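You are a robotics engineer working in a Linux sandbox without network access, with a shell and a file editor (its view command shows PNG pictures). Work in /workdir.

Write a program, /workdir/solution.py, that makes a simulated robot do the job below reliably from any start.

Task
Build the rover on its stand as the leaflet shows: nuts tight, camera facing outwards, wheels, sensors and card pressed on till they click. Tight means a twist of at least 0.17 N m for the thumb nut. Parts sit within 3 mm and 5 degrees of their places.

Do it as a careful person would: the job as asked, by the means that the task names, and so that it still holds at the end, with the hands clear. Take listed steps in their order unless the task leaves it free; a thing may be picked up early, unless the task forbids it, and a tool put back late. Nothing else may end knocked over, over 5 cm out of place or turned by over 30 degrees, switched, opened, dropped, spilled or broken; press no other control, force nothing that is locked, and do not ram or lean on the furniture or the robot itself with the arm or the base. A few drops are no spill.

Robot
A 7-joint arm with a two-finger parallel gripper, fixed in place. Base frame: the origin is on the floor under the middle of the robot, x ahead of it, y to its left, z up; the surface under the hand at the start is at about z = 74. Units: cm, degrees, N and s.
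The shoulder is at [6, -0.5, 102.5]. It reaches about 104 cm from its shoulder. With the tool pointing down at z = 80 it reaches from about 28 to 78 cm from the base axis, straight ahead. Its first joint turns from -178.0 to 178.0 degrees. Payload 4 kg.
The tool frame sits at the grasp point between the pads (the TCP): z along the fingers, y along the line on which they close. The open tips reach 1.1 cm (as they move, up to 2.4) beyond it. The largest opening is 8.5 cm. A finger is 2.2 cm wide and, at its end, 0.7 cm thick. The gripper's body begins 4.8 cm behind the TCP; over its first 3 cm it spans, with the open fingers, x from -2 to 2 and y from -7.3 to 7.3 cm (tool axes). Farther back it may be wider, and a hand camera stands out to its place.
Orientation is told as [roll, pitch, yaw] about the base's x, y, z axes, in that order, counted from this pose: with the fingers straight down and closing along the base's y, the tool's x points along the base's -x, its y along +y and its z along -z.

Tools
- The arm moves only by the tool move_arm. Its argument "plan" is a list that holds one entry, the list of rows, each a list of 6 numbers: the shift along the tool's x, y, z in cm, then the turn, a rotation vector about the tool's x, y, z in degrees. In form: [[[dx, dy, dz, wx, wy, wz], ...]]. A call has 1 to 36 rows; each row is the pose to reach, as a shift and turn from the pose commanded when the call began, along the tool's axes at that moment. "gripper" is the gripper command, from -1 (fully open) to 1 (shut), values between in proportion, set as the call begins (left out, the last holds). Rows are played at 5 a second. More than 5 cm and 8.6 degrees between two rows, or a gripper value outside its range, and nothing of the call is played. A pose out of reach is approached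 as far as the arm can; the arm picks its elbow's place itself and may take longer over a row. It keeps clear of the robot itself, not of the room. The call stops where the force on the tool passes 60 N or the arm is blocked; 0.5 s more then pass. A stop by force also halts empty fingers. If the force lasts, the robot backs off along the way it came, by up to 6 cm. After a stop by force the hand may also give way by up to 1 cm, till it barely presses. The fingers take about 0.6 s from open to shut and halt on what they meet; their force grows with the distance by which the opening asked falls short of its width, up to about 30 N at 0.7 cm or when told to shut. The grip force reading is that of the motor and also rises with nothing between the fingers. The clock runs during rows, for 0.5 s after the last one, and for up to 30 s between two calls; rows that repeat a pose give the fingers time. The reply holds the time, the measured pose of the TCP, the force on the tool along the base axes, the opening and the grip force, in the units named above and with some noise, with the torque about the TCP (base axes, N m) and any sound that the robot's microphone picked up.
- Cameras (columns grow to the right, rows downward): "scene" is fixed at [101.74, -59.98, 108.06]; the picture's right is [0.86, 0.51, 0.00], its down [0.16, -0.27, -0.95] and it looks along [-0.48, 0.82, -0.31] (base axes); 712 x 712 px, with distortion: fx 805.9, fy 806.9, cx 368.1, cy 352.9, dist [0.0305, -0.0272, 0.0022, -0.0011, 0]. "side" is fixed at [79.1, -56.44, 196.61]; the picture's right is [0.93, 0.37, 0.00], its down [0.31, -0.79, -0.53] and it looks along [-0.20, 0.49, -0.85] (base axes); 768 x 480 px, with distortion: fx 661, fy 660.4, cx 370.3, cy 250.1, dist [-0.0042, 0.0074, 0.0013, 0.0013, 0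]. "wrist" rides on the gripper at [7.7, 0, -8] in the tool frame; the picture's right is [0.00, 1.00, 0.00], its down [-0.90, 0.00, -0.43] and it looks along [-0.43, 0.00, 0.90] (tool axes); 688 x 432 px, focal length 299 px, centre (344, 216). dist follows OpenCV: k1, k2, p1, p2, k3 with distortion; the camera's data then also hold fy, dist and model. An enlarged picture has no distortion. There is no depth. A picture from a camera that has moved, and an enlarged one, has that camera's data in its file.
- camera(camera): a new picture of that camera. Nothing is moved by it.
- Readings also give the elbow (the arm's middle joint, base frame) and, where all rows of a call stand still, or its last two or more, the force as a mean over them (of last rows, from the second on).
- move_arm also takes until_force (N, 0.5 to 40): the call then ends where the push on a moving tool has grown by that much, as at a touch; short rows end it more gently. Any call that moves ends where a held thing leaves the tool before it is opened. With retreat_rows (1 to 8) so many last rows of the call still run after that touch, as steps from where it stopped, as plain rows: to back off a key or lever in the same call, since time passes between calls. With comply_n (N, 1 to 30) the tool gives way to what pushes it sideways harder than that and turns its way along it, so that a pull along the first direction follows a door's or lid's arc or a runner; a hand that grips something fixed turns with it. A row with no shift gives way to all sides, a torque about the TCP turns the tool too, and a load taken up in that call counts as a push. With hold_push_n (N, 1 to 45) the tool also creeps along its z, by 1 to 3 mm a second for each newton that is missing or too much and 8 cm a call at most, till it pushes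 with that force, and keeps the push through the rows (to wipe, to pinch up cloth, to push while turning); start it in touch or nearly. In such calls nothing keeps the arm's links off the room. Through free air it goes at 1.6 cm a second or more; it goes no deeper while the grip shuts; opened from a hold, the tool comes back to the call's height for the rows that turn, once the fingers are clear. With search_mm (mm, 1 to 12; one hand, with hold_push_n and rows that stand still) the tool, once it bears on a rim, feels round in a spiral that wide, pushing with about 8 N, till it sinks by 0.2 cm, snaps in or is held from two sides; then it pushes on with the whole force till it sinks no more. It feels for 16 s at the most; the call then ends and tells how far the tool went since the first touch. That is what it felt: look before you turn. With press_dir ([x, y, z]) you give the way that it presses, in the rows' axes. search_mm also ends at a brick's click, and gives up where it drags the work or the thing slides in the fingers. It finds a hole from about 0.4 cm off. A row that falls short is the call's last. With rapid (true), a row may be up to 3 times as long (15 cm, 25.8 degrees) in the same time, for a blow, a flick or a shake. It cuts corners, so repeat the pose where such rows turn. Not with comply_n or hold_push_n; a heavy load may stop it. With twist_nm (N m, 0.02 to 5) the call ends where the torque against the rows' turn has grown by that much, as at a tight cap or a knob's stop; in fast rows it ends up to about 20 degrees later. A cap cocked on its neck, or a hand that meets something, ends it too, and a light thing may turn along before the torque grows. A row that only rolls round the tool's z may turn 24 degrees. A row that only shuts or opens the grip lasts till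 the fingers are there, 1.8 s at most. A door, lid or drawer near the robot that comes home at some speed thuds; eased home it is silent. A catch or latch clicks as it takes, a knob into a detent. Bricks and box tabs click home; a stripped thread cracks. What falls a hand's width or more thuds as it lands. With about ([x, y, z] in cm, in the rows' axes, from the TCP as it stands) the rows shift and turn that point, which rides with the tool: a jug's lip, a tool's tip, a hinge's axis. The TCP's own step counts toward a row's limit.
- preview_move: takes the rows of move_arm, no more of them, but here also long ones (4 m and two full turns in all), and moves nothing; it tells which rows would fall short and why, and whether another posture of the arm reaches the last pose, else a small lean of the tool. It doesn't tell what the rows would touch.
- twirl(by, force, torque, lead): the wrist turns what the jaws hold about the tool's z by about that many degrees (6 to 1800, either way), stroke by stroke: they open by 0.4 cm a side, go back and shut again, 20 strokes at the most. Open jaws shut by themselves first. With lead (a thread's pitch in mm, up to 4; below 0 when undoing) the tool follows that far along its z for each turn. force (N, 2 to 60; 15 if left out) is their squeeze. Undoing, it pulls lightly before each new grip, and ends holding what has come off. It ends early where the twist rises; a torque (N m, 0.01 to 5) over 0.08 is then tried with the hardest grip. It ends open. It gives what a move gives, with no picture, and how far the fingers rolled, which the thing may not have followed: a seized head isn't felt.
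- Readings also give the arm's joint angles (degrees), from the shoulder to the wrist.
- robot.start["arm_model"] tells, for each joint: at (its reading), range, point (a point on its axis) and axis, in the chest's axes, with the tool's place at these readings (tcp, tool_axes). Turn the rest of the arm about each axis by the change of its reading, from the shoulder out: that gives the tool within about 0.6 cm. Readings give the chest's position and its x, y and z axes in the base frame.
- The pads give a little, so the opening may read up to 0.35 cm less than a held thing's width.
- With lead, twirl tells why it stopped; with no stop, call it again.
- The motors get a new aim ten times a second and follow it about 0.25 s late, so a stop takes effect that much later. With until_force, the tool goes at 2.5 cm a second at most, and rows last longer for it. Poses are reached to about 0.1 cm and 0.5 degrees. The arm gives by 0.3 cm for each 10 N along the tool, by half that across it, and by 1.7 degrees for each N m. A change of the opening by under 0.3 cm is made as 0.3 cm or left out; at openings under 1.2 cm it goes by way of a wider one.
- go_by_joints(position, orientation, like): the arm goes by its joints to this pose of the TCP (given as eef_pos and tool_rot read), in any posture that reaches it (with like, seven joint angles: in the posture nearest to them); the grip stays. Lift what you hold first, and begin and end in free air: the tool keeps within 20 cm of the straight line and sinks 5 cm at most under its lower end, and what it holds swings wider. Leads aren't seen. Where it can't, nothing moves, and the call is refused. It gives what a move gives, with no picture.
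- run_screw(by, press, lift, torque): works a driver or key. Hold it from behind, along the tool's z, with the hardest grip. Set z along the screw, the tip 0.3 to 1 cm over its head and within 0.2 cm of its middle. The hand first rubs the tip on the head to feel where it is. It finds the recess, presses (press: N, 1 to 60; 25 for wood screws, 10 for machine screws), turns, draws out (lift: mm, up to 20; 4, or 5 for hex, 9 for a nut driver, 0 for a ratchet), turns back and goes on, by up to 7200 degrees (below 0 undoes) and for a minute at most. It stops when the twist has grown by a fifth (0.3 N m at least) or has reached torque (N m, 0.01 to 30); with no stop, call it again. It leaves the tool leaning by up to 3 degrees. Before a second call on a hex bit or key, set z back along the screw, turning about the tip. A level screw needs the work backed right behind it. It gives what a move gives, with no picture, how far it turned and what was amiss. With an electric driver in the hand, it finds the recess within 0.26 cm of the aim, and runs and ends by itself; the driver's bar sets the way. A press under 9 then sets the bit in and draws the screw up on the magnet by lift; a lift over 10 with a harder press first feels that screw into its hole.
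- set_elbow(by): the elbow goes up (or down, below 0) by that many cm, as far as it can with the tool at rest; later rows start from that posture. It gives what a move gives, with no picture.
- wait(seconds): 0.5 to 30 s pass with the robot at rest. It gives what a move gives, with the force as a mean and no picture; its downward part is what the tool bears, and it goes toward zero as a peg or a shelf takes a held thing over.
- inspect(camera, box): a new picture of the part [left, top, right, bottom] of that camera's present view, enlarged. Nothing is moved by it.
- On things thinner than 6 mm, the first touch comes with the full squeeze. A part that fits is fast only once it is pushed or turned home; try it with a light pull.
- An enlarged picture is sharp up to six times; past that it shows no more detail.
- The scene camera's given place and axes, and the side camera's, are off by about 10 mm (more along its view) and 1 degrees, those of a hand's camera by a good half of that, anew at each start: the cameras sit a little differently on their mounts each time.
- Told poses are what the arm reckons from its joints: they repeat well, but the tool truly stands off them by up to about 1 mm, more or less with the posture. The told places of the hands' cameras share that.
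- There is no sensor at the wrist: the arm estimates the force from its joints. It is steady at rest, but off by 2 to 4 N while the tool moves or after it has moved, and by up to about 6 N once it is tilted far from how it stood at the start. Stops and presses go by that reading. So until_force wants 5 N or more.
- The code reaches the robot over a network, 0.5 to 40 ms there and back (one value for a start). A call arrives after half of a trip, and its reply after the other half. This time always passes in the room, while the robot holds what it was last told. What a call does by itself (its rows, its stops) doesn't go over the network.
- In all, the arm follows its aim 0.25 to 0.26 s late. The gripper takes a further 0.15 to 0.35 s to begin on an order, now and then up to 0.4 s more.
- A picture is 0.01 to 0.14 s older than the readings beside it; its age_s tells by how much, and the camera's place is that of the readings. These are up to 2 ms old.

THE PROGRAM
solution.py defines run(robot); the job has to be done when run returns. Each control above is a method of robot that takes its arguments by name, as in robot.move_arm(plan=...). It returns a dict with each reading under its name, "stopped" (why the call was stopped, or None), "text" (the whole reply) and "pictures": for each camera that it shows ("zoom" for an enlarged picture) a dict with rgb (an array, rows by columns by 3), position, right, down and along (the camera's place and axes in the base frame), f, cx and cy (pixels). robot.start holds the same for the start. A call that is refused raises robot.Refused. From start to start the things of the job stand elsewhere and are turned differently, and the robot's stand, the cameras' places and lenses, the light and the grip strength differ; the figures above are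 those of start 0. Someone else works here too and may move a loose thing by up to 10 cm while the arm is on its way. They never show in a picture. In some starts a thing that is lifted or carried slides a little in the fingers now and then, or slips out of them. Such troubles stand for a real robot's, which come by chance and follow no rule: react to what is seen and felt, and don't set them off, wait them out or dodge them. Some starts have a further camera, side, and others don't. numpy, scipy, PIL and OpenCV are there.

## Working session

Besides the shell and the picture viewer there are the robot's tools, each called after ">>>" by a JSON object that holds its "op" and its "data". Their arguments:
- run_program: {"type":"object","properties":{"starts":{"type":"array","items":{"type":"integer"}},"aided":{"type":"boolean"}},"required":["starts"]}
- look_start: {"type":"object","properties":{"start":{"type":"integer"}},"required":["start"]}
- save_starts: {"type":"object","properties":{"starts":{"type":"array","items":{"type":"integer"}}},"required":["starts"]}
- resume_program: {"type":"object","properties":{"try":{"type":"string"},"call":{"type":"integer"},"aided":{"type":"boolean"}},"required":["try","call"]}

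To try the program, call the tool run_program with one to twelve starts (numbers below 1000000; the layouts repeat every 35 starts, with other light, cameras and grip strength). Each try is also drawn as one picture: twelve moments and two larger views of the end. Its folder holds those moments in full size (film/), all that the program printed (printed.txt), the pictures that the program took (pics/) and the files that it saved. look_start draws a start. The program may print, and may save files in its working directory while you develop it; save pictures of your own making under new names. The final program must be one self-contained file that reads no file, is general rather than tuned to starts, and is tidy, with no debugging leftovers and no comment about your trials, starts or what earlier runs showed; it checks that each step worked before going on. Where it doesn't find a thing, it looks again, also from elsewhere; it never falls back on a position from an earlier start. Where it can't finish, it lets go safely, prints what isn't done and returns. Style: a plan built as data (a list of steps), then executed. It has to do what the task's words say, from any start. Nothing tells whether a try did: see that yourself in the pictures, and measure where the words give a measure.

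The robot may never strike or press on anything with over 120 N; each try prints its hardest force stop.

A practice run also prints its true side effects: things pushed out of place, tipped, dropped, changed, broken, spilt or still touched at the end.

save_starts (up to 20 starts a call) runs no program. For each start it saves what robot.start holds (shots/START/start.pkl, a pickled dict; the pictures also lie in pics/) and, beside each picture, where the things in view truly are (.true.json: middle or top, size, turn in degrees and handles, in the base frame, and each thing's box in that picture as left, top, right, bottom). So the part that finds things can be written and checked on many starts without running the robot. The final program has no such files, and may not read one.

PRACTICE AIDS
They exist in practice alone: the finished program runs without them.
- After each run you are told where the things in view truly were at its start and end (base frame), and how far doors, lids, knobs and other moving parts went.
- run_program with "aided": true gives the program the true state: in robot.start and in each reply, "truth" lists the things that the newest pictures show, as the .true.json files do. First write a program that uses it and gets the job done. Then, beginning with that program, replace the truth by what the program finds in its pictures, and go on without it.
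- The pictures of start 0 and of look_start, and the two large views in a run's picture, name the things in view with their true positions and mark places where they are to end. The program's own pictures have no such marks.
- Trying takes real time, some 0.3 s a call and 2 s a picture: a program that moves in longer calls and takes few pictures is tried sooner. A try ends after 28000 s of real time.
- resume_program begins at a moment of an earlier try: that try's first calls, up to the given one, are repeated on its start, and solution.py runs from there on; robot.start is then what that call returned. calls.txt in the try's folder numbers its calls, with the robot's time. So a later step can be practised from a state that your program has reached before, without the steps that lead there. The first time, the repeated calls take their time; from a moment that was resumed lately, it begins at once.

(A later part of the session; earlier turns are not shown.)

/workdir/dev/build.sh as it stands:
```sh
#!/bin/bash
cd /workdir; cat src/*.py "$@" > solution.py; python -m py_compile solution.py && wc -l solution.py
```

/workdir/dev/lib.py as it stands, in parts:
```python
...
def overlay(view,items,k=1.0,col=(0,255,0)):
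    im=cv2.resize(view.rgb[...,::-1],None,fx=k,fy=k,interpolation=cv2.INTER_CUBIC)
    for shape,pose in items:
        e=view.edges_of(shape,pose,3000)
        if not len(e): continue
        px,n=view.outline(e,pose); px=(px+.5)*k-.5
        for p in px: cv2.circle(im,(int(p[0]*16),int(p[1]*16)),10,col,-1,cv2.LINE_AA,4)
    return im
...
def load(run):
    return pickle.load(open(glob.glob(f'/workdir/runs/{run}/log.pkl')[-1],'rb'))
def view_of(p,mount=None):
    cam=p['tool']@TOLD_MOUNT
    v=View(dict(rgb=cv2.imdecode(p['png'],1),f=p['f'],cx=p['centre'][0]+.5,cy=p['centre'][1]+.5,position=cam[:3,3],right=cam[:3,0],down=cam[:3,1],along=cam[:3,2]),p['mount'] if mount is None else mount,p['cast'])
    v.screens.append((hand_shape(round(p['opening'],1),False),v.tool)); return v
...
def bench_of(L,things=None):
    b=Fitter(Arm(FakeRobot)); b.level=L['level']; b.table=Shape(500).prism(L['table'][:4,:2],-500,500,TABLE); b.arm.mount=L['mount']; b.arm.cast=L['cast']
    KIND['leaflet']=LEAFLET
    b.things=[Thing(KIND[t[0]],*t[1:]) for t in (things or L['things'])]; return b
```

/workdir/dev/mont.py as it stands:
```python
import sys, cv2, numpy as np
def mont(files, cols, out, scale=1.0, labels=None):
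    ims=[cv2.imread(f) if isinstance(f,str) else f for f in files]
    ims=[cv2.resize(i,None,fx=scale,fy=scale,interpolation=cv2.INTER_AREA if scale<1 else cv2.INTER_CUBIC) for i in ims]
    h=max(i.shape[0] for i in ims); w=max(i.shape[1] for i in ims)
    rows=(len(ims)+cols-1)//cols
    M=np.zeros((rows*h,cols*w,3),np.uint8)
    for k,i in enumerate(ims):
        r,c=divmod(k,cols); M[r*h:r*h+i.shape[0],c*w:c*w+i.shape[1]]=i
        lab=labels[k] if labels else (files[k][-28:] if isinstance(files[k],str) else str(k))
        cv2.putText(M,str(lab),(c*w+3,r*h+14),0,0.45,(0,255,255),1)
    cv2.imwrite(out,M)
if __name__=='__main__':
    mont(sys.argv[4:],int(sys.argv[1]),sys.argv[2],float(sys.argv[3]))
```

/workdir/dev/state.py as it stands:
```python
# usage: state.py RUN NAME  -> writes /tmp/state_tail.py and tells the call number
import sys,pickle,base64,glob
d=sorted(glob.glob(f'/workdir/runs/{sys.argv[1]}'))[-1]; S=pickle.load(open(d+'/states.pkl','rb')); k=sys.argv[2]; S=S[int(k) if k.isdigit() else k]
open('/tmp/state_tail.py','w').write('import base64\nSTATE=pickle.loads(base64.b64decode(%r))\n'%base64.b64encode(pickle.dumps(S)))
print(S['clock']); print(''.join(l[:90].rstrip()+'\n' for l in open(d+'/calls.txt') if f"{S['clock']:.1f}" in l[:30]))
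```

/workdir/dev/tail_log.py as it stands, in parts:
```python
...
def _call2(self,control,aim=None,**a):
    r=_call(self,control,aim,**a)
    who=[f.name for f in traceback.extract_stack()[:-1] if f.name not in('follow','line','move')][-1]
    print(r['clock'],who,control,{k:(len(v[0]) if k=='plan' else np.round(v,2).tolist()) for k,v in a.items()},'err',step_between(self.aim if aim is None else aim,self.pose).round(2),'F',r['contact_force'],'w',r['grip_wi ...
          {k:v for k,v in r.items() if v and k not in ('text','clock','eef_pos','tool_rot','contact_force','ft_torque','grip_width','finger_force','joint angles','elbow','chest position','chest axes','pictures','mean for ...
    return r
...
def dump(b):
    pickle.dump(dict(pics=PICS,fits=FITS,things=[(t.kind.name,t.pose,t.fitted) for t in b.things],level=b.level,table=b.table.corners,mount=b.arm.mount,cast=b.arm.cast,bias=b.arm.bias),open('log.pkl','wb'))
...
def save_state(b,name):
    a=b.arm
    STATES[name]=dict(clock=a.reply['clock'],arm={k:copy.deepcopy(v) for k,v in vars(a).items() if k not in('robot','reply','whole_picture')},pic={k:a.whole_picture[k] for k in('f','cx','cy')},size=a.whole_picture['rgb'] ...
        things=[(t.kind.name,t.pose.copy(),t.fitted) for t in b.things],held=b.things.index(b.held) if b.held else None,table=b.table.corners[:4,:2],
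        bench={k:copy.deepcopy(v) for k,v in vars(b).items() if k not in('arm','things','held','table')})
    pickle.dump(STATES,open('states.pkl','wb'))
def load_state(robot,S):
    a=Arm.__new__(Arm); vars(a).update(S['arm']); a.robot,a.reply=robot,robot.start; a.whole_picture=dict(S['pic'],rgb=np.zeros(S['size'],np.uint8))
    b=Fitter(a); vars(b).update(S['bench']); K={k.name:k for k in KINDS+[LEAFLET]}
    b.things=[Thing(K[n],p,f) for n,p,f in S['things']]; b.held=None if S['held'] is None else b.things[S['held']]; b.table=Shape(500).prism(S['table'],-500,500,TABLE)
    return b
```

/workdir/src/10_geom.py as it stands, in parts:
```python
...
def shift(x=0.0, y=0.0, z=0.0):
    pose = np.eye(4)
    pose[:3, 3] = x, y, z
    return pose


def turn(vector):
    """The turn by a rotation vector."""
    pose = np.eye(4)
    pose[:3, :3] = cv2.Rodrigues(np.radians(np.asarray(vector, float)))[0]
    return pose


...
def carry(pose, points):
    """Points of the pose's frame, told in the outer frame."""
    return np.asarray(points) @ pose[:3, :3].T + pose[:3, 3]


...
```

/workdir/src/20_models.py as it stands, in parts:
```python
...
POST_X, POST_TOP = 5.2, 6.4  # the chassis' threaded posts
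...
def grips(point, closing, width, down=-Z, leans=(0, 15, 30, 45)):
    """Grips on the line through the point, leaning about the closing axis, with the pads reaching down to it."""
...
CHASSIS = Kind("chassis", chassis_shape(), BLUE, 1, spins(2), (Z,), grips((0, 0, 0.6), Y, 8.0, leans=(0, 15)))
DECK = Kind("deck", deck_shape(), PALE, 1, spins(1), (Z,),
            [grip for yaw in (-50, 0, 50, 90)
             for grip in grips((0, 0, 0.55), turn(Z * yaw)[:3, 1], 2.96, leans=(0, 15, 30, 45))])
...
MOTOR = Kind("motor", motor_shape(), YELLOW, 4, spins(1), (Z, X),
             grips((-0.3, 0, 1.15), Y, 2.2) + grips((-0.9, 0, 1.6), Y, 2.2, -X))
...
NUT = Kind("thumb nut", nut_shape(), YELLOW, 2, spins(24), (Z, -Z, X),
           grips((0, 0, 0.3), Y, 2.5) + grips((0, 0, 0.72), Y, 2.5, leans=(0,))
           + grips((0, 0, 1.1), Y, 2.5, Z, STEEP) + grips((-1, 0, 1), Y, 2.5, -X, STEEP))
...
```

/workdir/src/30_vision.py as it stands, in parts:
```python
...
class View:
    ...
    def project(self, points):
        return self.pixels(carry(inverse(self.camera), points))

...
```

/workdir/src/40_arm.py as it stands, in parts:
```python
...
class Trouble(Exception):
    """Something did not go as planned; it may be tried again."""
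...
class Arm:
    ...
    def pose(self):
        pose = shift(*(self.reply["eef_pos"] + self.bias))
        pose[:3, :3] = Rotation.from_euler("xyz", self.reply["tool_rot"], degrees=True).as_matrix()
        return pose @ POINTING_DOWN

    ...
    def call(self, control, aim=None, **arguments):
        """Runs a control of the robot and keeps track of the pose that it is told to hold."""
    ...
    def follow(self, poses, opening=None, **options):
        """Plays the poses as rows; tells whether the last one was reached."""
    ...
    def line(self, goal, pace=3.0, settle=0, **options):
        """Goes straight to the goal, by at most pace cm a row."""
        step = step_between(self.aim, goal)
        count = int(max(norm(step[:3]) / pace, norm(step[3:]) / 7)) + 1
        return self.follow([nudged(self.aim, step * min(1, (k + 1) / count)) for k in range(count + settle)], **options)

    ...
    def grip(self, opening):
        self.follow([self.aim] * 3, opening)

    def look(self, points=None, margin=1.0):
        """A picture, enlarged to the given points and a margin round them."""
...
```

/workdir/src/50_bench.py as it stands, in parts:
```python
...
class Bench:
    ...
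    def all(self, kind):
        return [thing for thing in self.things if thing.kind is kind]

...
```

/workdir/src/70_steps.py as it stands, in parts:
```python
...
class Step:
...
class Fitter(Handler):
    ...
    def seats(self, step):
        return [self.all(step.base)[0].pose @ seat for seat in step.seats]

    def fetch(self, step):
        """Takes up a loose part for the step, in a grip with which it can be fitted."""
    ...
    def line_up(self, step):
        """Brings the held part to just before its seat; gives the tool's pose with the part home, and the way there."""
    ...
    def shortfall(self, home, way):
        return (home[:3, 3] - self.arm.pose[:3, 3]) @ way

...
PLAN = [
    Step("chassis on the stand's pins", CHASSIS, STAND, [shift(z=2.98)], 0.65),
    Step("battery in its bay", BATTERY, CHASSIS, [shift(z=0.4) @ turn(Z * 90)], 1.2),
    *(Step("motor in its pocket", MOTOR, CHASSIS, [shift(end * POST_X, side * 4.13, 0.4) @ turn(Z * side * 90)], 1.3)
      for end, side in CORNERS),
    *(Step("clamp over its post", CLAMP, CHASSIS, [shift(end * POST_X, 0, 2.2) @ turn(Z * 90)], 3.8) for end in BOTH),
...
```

View /tmp/a.png

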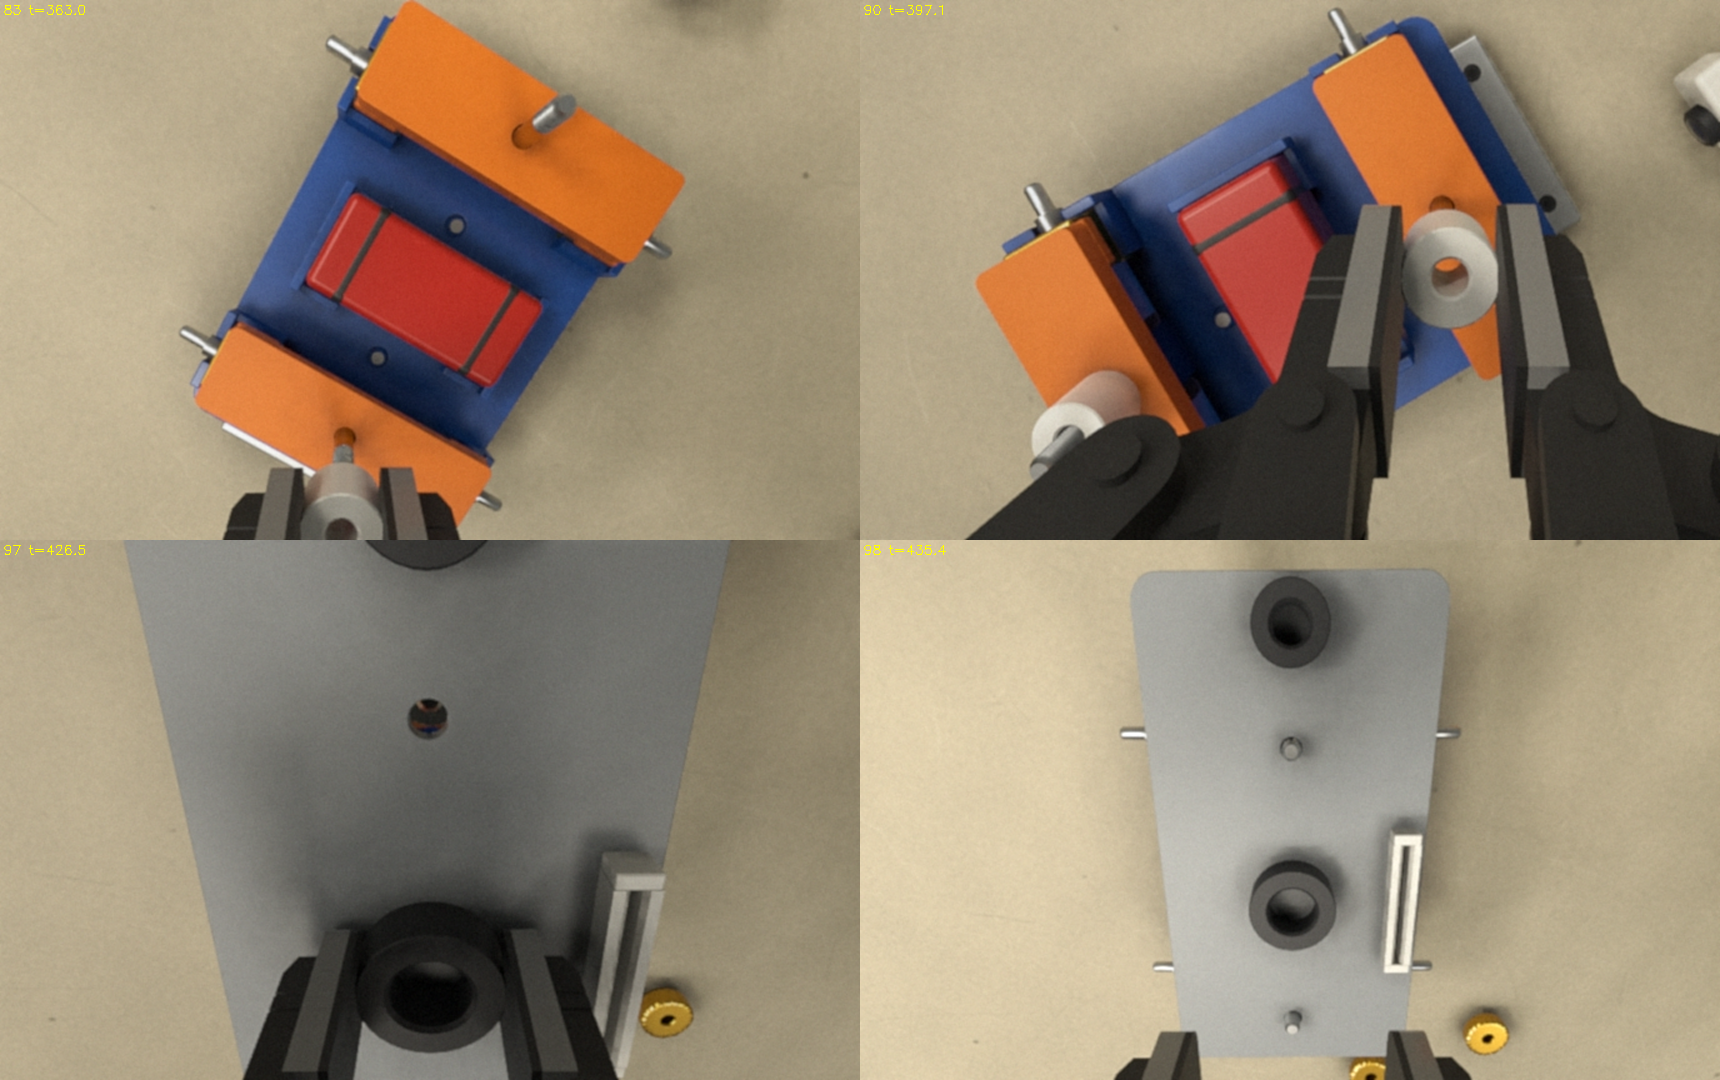

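```bash
cd /workdir/dev; cat > d7.py <<'E'
from lib import *
L=load('010_start38'); b=bench_of(L); ch=b.all(CHASSIS)[0]; v=view_of(L['pics'][98]); ims=[]
for st in PLAN[2:6]:
    p=ch.pose@st.seats[0]; im=overlay(v,[(MOTOR.shape,p)],8); c=(v.project(carry(p,(2,0,1.1)))*8).astype(int)
    ims.append(im[c[1]-100:c[1]+100,c[0]-160:c[0]+160])
mont(ims,4,'/tmp/a.png')
E
python d7.py; python state.py 010_start38 11
```

```text
435.4
320 435.4 s move_arm
321 435.4 s inspect
```

View /tmp/a.png

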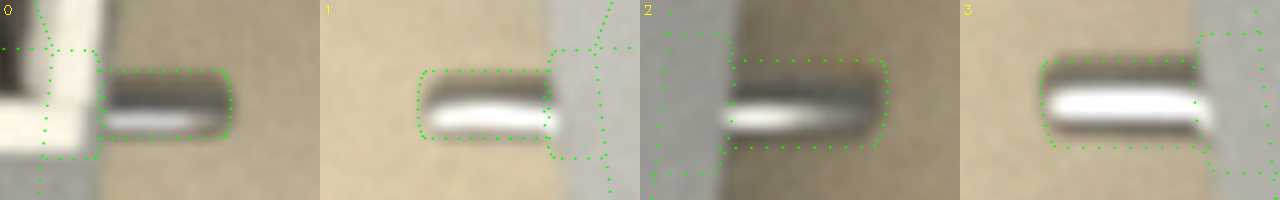

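```bash
cd /workdir; cat > dev/tail_b.py <<'E'
def run(robot):
    global BENCH
    b=BENCH=load_state(robot,STATE); arm=b.arm
    def rep(n,full=False):
        r=arm.reply; print(n,r['clock'],'dz',round(b.shortfall(home,way),3),(arm.pose-home)[:2,3].round(2),'tw',round(arm.twist),'F',r['contact_force'],'T',r['ft_torque'],'w',r['grip_width'],r['stopped'],[l for l in r['text'].split('\n') if not l.startswith(('clock','eef','tool_','contact_','ft_','grip_','finger_','joint','elbow','chest','mean'))])
    try:
        step=Step('nut',NUT,DECK,[shift(-POST_X,0,0.4)],0.8)
        b.fetch(step); home,way=b.line_up(step); save_state(b,'nut')
        arm.line(home,0.1,until_force=5); rep('touch')
        for k in range(4):
            arm.follow([arm.aim@turn(Z*a) for a in range(10,50,10)],hold_push_n=5,twist_nm=0.2); rep('turn')
        b.look(b.held.cloud,1.5)
        arm.call('twirl',by=360,force=20,torque=0.25,lead=1.0); rep('twirl')
        b.look(b.held.cloud,1.5)
        for k in range(3):
            arm.call('twirl',by=1080,force=20,torque=0.25,lead=1.0); rep('twirl')
            b.look(b.held.cloud,1.5)
    except Exception: print(traceback.format_exc())
    dump(b)
E
bash dev/build.sh dev/tail_log.py /tmp/state_tail.py dev/tail_b.py
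```

```text
1411 solution.py
```

>>> {"op": "resume_program", "data": {"try": "010_start38", "call": 321}}

```text
start 38: the program ran to its end; ended at 619 s after 32 calls; force stops 0; side effects: rv nut0 is still touched; picture: runs/011_start38/film.png
truly, at the start (base frame, cm): rover chassis middle [43.6, 39.2, 77.2], turned 16.0 degrees; gear motor middle [61.8, 18.6, 75.1], turned -26.0 degrees; gear motor middle [56.7, 3.2, 75.1], turned -34.0 degrees; gear motor middle [69.6, 21.4, 75.1], turned -29.0 degrees; gear motor middle [63.9, 6.4, 75.1], turned -53.0 degrees; battery pack middle [25.9, 65.0, 75.1], turned -142.0 degrees; motor clamp middle [54.1, 54.0, 74.6], turned 163.0 degrees; deck spacer middle [83.0, 6.6, 74.9], turned 60.0 degrees; motor clamp middle [67.7, 30.3, 74.6], turned -137.0 degrees; deck spacer middle [83.9, -12.4, 74.9], turned 132.0 degrees; rover deck middle [36.6, 59.8, 74.8], turned -39.0 degrees; rover wheel middle [78.7, -0.6, 74.9], turned 172.0 degrees; rover wheel middle [73.4, 11.2, 74.9], turned -126.0 degrees; rover wheel middle [90.3, 5.7, 74.9], turned 129.0 degrees; rover wheel middle [82.4, 29.3, 74.9], turned -130.0 degrees; thumb nut middle [53.2, 13.1, 74.6], turned -172.0 degrees
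truly, at the end (base frame, cm): rover chassis middle [53.6, 29.6, 80.2], turned -45.0 degrees; gear motor middle [59.9, 30.6, 78.5], turned -35.0 degrees; gear motor middle [52.6, 23.3, 78.5], turned -51.0 degrees; gear motor middle [47.2, 28.6, 78.5], turned 141.0 degrees; gear motor middle [54.6, 35.9, 78.5], turned 123.0 degrees; battery pack middle [53.6, 29.6, 78.5], turned 135.0 degrees; motor clamp middle [57.3, 33.2, 79.8], turned 135.0 degrees; deck spacer middle [57.3, 33.2, 81.3], turned 105.0 degrees; motor clamp middle [49.9, 25.9, 79.8], turned 135.0 degrees; deck spacer middle [49.9, 25.9, 81.3], turned -136.0 degrees; rover deck middle [54.5, 30.5, 83.0], turned -45.0 degrees; rover wheel middle [78.7, -0.6, 74.9], turned 172.0 degrees; rover wheel middle [73.4, 11.2, 74.9], turned -126.0 degrees; rover wheel middle [90.3, 5.7, 74.9], turned 129.0 degrees; rover wheel middle [82.4, 29.3, 74.9], turned -130.0 degrees; thumb nut middle [49.9, 25.9, 83.3], turned -5.0 degrees
  [2] fetch thumb nut p1 0.67 [ 0.03 -0.01 -0.    0.    0.    0.  ]
  [3] pick thumb nut p2 0.68 [-0.  0. -0. -0.  0.  0.]
  [4] check_grasp thumb nut p3 0.56 [ 0.07  0.01  0.   -0.    0.    0.  ]
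  [5] check_grasp thumb nut p4 0.57 [-0.  0.  0. -0. -0. -0.]
  [6] line_up deck p5 0.65 [-0.   -0.    0.04 -0.    0.   -0.01]
touch 457.7 dz 0.691 [0.05 0.02] tw 0 F [-0.2, 1.0, 1.3] T [0.02, -0.12, 0.04] w 2.48 stopped in row 8: the force on the tool changed by as much as was asked; the commanded pose now lies on the row's line, as far along as the tool got ["stopped in row 8: the force on the tool changed by as much as was asked; the commanded pose now lies on the row's line, as far along as the tool got"]
turn 460.3 dz 0.681 [ 0.05 -0.02] tw -40 F [-1.3, 1.6, 3.3] T [-0.31, -0.13, 0.05] w 2.48 None []
turn 462.4 dz 0.661 [ 0.05 -0.03] tw -80 F [-0.1, 1.5, 3.5] T [-0.4, 0.13, 0.01] w 2.48 None []
turn 465.0 dz 0.641 [ 0.04 -0.05] tw -120 F [-1.5, -1.9, 6.5] T [-0.14, 0.13, 0.13] w 2.48 None []
turn 466.6 dz 0.621 [ 0.03 -0.05] tw -160 F [-2.2, -0.7, 7.2] T [-0.17, -0.06, 0.16] w 2.44 None []
twirl 498.7 dz 0.623 [ 0.   -0.06] tw -160 F [0.5, 1.0, 0.2] T [-0.08, -0.05, 0.11] w 3.73 None ['fingers rolled: 360.0', 'strokes: 3']
twirl 558.8 dz 0.429 [-0.05  0.03] tw -200 F [-0.6, 1.2, -0.1] T [-0.06, -0.15, 0.1] w 3.73 None ['fingers rolled: 760.0', 'strokes: 5']
twirl 617.9 dz 0.341 [-0.02  0.08] tw -200 F [-0.2, 0.6, 0.1] T [0.0, -0.13, 0.12] w 3.6 None ['fingers rolled: 720.0', 'strokes: 5']
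twirl 619.3 dz 0.586 [0.03 0.06] tw -201 F [0.1, 1.0, 1.1] T [-0.04, -0.12, 0.04] w 0.0 the grip shut on nothing ['fingers rolled: 0.0', 'strokes: 0', 'stopped: the grip shut on nothing']
```

```bash
cd /workdir; python dev/state.py 011_start38 nut; head -3 runs/011_start38/calls.txt; python dev/state.py 010_start38 11; cat > dev/tail_b.py <<'E'
def run(robot):
    global BENCH
    b=BENCH=load_state(robot,STATE); arm=b.arm
    def rep(n,full=False):
        r=arm.reply; print(n,r['clock'],'dz',round(b.shortfall(home,way),3),(arm.pose-home)[:2,3].round(2),'tw',round(arm.twist),'F',r['contact_force'],'T',r['ft_torque'][2],'w',r['grip_width'],[l[:70] for l in r['text'].split('\n') if not l.startswith(('clock','eef','tool_','contact_','ft_','grip_','finger_','joint','elbow','chest','mean'))])
    try:
        NUT.grips[:]=NUT.grips[:14]
        step=Step('nut',NUT,DECK,[shift(-POST_X,0,0.4)],0.8)
        b.fetch(step); home,way=b.line_up(step); save_state(b,'nut')
        arm.line(home,0.1,until_force=5); rep('touch')
        arm.follow([arm.aim@turn(Z*a) for a in range(10,190,10)],hold_push_n=5,twist_nm=0.3); rep('turn')
        z=b.shortfall(home,way)
        for k in range(7):
            arm.grip(3.3)
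            arm.follow([shift(z=z)@home@turn(Z*(180-a)) for a in range(20,361,20)])
            arm.grip(1.5); 
            if k<5:
                arm.follow([shift(z=z-a/3600)@home@turn(Z*(a-180)) for a in range(20,361,20)],twist_nm=0.25); rep('turn')
            else:
                for a in range(20,361,20):
                    arm.follow([shift(z=z-a/3600)@home@turn(Z*(a-180-d)) for d in (15,10,5,0)]); rep('t')
                    if arm.reply['ft_torque'][2]>1.2: raise Trouble('enough')
            z-=0.1
        b.look(b.held.cloud,1.5)
    except Exception: print(traceback.format_exc())
    dump(b)
E
bash dev/build.sh dev/tail_log.py /tmp/state_tail.py dev/tail_b.py
```

```text
455.6
339 455.6 s move_arm

1 7.5 s go_by_joints
2 8.7 s move_arm
3 8.7 s camera
435.4
320 435.4 s move_arm
321 435.4 s inspect

1418 solution.py
```

>>> {"op": "resume_program", "data": {"try": "010_start38", "call": 321}}

```text
start 38: the program ran to its end; ended at 475 s after 25 calls; force stops 0; side effects: rv nut0 is still touched; picture: runs/012_start38/film.png
truly, at the start (base frame, cm): rover chassis middle [43.6, 39.2, 77.2], turned 16.0 degrees; gear motor middle [61.8, 18.6, 75.1], turned -26.0 degrees; gear motor middle [56.7, 3.2, 75.1], turned -34.0 degrees; gear motor middle [69.6, 21.4, 75.1], turned -29.0 degrees; gear motor middle [63.9, 6.4, 75.1], turned -53.0 degrees; battery pack middle [25.9, 65.0, 75.1], turned -142.0 degrees; motor clamp middle [54.1, 54.0, 74.6], turned 163.0 degrees; deck spacer middle [83.0, 6.6, 74.9], turned 60.0 degrees; motor clamp middle [67.7, 30.3, 74.6], turned -137.0 degrees; deck spacer middle [83.9, -12.4, 74.9], turned 132.0 degrees; rover deck middle [36.6, 59.8, 74.8], turned -39.0 degrees; rover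 wheel middle [78.7, -0.6, 74.9], turned 172.0 degrees; rover wheel middle [73.4, 11.2, 74.9], turned -126.0 degrees; rover wheel middle [90.3, 5.7, 74.9], turned 129.0 degrees; rover wheel middle [82.4, 29.3, 74.9], turned -130.0 degrees; thumb nut middle [53.2, 13.1, 74.6], turned -172.0 degrees
truly, at the end (base frame, cm): rover chassis middle [53.6, 29.5, 80.2], turned -45.0 degrees; gear motor middle [59.9, 30.6, 78.5], turned 134.0 degrees; gear motor middle [52.7, 23.2, 78.5], turned 133.0 degrees; gear motor middle [47.3, 28.5, 78.5], turned 133.0 degrees; gear motor middle [54.6, 35.9, 78.5], turned 134.0 degrees; battery pack middle [53.7, 29.6, 78.5], turned 135.0 degrees; motor clamp middle [57.3, 33.3, 79.8], turned 135.0 degrees; motor clamp middle [50.0, 25.8, 79.8], turned 136.0 degrees; deck spacer middle [50.0, 25.8, 81.3], turned -136.0 degrees; rover deck middle [54.6, 30.5, 83.0], turned -44.0 degrees; rover wheel middle [78.7, -0.6, 74.9], turned 172.0 degrees; rover wheel middle [73.4, 11.2, 74.9], turned -126.0 degrees; rover wheel middle [90.3, 5.7, 74.9], turned 129.0 degrees; rover wheel middle [82.4, 29.3, 74.9], turned -130.0 degrees; thumb nut middle [50.0, 25.8, 83.8], turned 18.0 degrees; thumb nut middle [46.5, 15.7, 74.6], turned -33.0 degrees
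  [2] fetch thumb nut p1 0.68 [ 0.01 -0.   -0.   -0.    0.   -0.  ]
  [3] pick thumb nut p2 0.65 [-0.01 -0.    0.   -0.    0.    0.  ]
  [4] check_grasp thumb nut p3 0.54 [-0.03  0.   -0.    0.   -0.02 -0.  ]
  [5] check_grasp thumb nut p4 0.60 [-0.    0.    0.   -0.01 -0.01 -0.  ]
  [6] line_up deck p5 0.65 [ 0.    0.02  0.03 -0.    0.   -0.01]
touch 459.5 dz 0.571 [-0.05 -0.01] tw 0 F [1.0, 1.7, 1.1] T 0.12 w 2.44 ['stopped in row 9: the force on the tool changed by as much as was aske']
turn 464.7 dz 0.451 [-0.03 -0.07] tw -180 F [-0.2, 1.7, 3.3] T 0.09 w 2.44 []
Traceback (most recent call last):
  File "solution.py", line 859, in call
    self.reply = getattr(self.robot, control)(**arguments)
                 ~~~~~~~~~~~~~~~~~~~~~~~~~~~~^^^^^^^^^^^^^
Refused: row 1 steps farther than a row can; nothing moved

The above exception was the direct cause of the following exception:

Traceback (most recent call last):
  File "solution.py", line 1410, in run
    arm.follow([shift(z=z-a/3600)@home@turn(Z*(a-180)) for a in range(20,361,20)],twist_nm=0.25); rep('turn')
    ~~~~~~~~~~^^^^^^^^^^^^^^^^^^^^^^^^^^^^^^^^^^^^^^^^^^^^^^^^^^^^^^^^^^^^^^^^^^^^^^^^^^^^^^^^^^
  File "solution.py", line 877, in follow
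    self.call("move_arm", chunk[-1], plan=[rows], **options)
    ~~~~~~~~~^^^^^^^^^^^^^^^^^^^^^^^^^^^^^^^^^^^^^^^^^^^^^^^
  File "solution.py", line 1371, in _call2
    r=_call(self,control,aim,**a)
  File "solution.py", line 861, in call
    raise Trouble(f"{control} was refused: {refusal}") from refusal
<run_path>.Trouble: move_arm was refused: row 1 steps farther than a row can; nothing moved
```

```bash
cd /workdir; head -24 runs/012_start38/printed.txt | cut -c1-130
```

```text
  [2] fetch thumb nut p1 0.68 [ 0.01 -0.   -0.   -0.    0.   -0.  ]
  [3] pick thumb nut p2 0.65 [-0.01 -0.    0.   -0.    0.    0.  ]
  [4] check_grasp thumb nut p3 0.54 [-0.03  0.   -0.    0.   -0.02 -0.  ]
  [5] check_grasp thumb nut p4 0.60 [-0.    0.    0.   -0.01 -0.01 -0.  ]
  [6] line_up deck p5 0.65 [ 0.    0.02  0.03 -0.    0.   -0.01]
touch 459.5 dz 0.571 [-0.05 -0.01] tw 0 F [1.0, 1.7, 1.1] T 0.12 w 2.44 ['stopped in row 9: the force on the tool changed by as mu
turn 464.7 dz 0.451 [-0.03 -0.07] tw -180 F [-0.2, 1.7, 3.3] T 0.09 w 2.44 []
Traceback (most recent call last):
  File "solution.py", line 859, in call
    self.reply = getattr(self.robot, control)(**arguments)
                 ~~~~~~~~~~~~~~~~~~~~~~~~~~~~^^^^^^^^^^^^^
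Refused: row 1 steps farther than a row can; nothing moved

The above exception was the direct cause of the following exception:

Traceback (most recent call last):
  File "solution.py", line 1410, in run
    arm.follow([shift(z=z-a/3600)@home@turn(Z*(a-180)) for a in range(20,361,20)],twist_nm=0.25); rep('turn')
    ~~~~~~~~~~^^^^^^^^^^^^^^^^^^^^^^^^^^^^^^^^^^^^^^^^^^^^^^^^^^^^^^^^^^^^^^^^^^^^^^^^^^^^^^^^^^
```

```bash
cd /workdir; cat > dev/mv.sh <<'E'
#!/bin/bash
# mv.sh RUN FROM TO  (clock range)
awk -v a=$2 -v b=$3 '$1>=a && $1<=b' /workdir/runs/$1/moves.txt | sed "s/move_arm //; s/  */ /g; s/'//g; s/ {}\$//; s/the force on the tool changed by as much as was asked; the commanded pose now lies on the rows line, as far along as the tool got/FORCE/" | if [ -z "$4" ]; then sed 's/ j \[[^]]*\]//'; else cat; fi | cut -c1-330
E
chmod +x dev/mv.sh; bash dev/mv.sh 012_start38 459 480 j
```

```text
459.5 run {plan: 11, until_force: 5} err [-0.05 -0.01 0.57 -0.14 0.31 -0.03] F [1.0, 1.7, 1.1] w 2.44 38.8 j [26, 39, -8, 88, 6, 54, -6] {stopped: "stopped in row 9: FORCE", stopped in row 9: "the force on the tool changed by as much as was asked; the commanded pose now lies on the rows line, as far along as the tool got"}
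464.7 run {plan: 18, hold_push_n: 5, twist_nm: 0.3} err [ 0.02 -0.06 -0.12 -0. -0. 0.2 ] F [-0.2, 1.7, 3.3] w 2.44 38.8 j [54, 43, 40, 89, -30, 60, -156]
466.7 grip {plan: 3, gripper: 0.22} err [ 0.02 -0.06 -0.12 -0.09 -0.05 0.2 ] F [1.0, 2.0, -0.5] w 3.33 0.1 j [54, 43, 40, 89, -30, 60, -156]
472.6 run {plan: 18} err [ 0.12 0.02 -0.33 -0.11 -0.14 0.27] F [2.1, 0.6, 0.3] w 3.33 0.0 j [-5, 67, -82, 87, 67, 84, 132]
474.9 grip {plan: 3, gripper: 0.65} err [-0.06 0.04 0. 0.17 0.1 0.1 ] F [1.0, 3.1, 0.1] w 2.44 39.8 j [-5, 67, -82, 87, 67, 84, 132]
```

```bash
cd /workdir; python dev/state.py 012_start38 nut; sed -i 's/    print(r\[.clock.\],who/    r={k:v for k,v in r.items() if not k.startswith("stopped ")}\n&/' dev/tail_log.py; cat > dev/tail_b.py <<'E'
def run(robot):
    global BENCH
    b=BENCH=load_state(robot,STATE); arm=b.arm
    def rep(n,full=False):
        r=arm.reply; print(n,'dz',round(b.shortfall(home,way),2),(arm.pose-home)[:2,3].round(2),'tw',round(arm.twist),'F',r['contact_force'],'T',r['ft_torque'][2],'w',r['grip_width'],[l[:70] for l in r['text'].split('\n') if not l.startswith(('clock','eef','tool_','contact_','ft_','grip_','finger_','joint','elbow','chest','mean'))])
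    try:
        way=-Z; home=shift(z=-1.05)@arm.aim
        arm.line(home,0.1,until_force=5); rep('touch')
        z=b.shortfall(home,way)-0.08
        arm.line(shift(z=z)@home@turn(Z*60),twist_nm=0.3); rep('turn'); tot=60
        for k in range(30):
            arm.grip(3.3); z=max(0,z-0.1/3)
            arm.line(shift(z=z)@home@turn(Z*-60))
            arm.grip(1.5); 
            ok=arm.line(shift(z=z-.03)@home@turn(Z*60),twist_nm=0.2); tot+=120; rep(tot)
            if not ok: break
        save_state(b,'end')
        for k in range(14):
            arm.follow([arm.aim@turn(Z*a) for a in (2,4,4)]); rep('t')
        b.look(b.held.cloud,1.5)
    except Exception: print(traceback.format_exc())
    dump(b)
E
bash dev/build.sh dev/tail_log.py /tmp/state_tail.py dev/tail_b.py
```

```text
457.1
340 457.1 s move_arm

1415 solution.py
```

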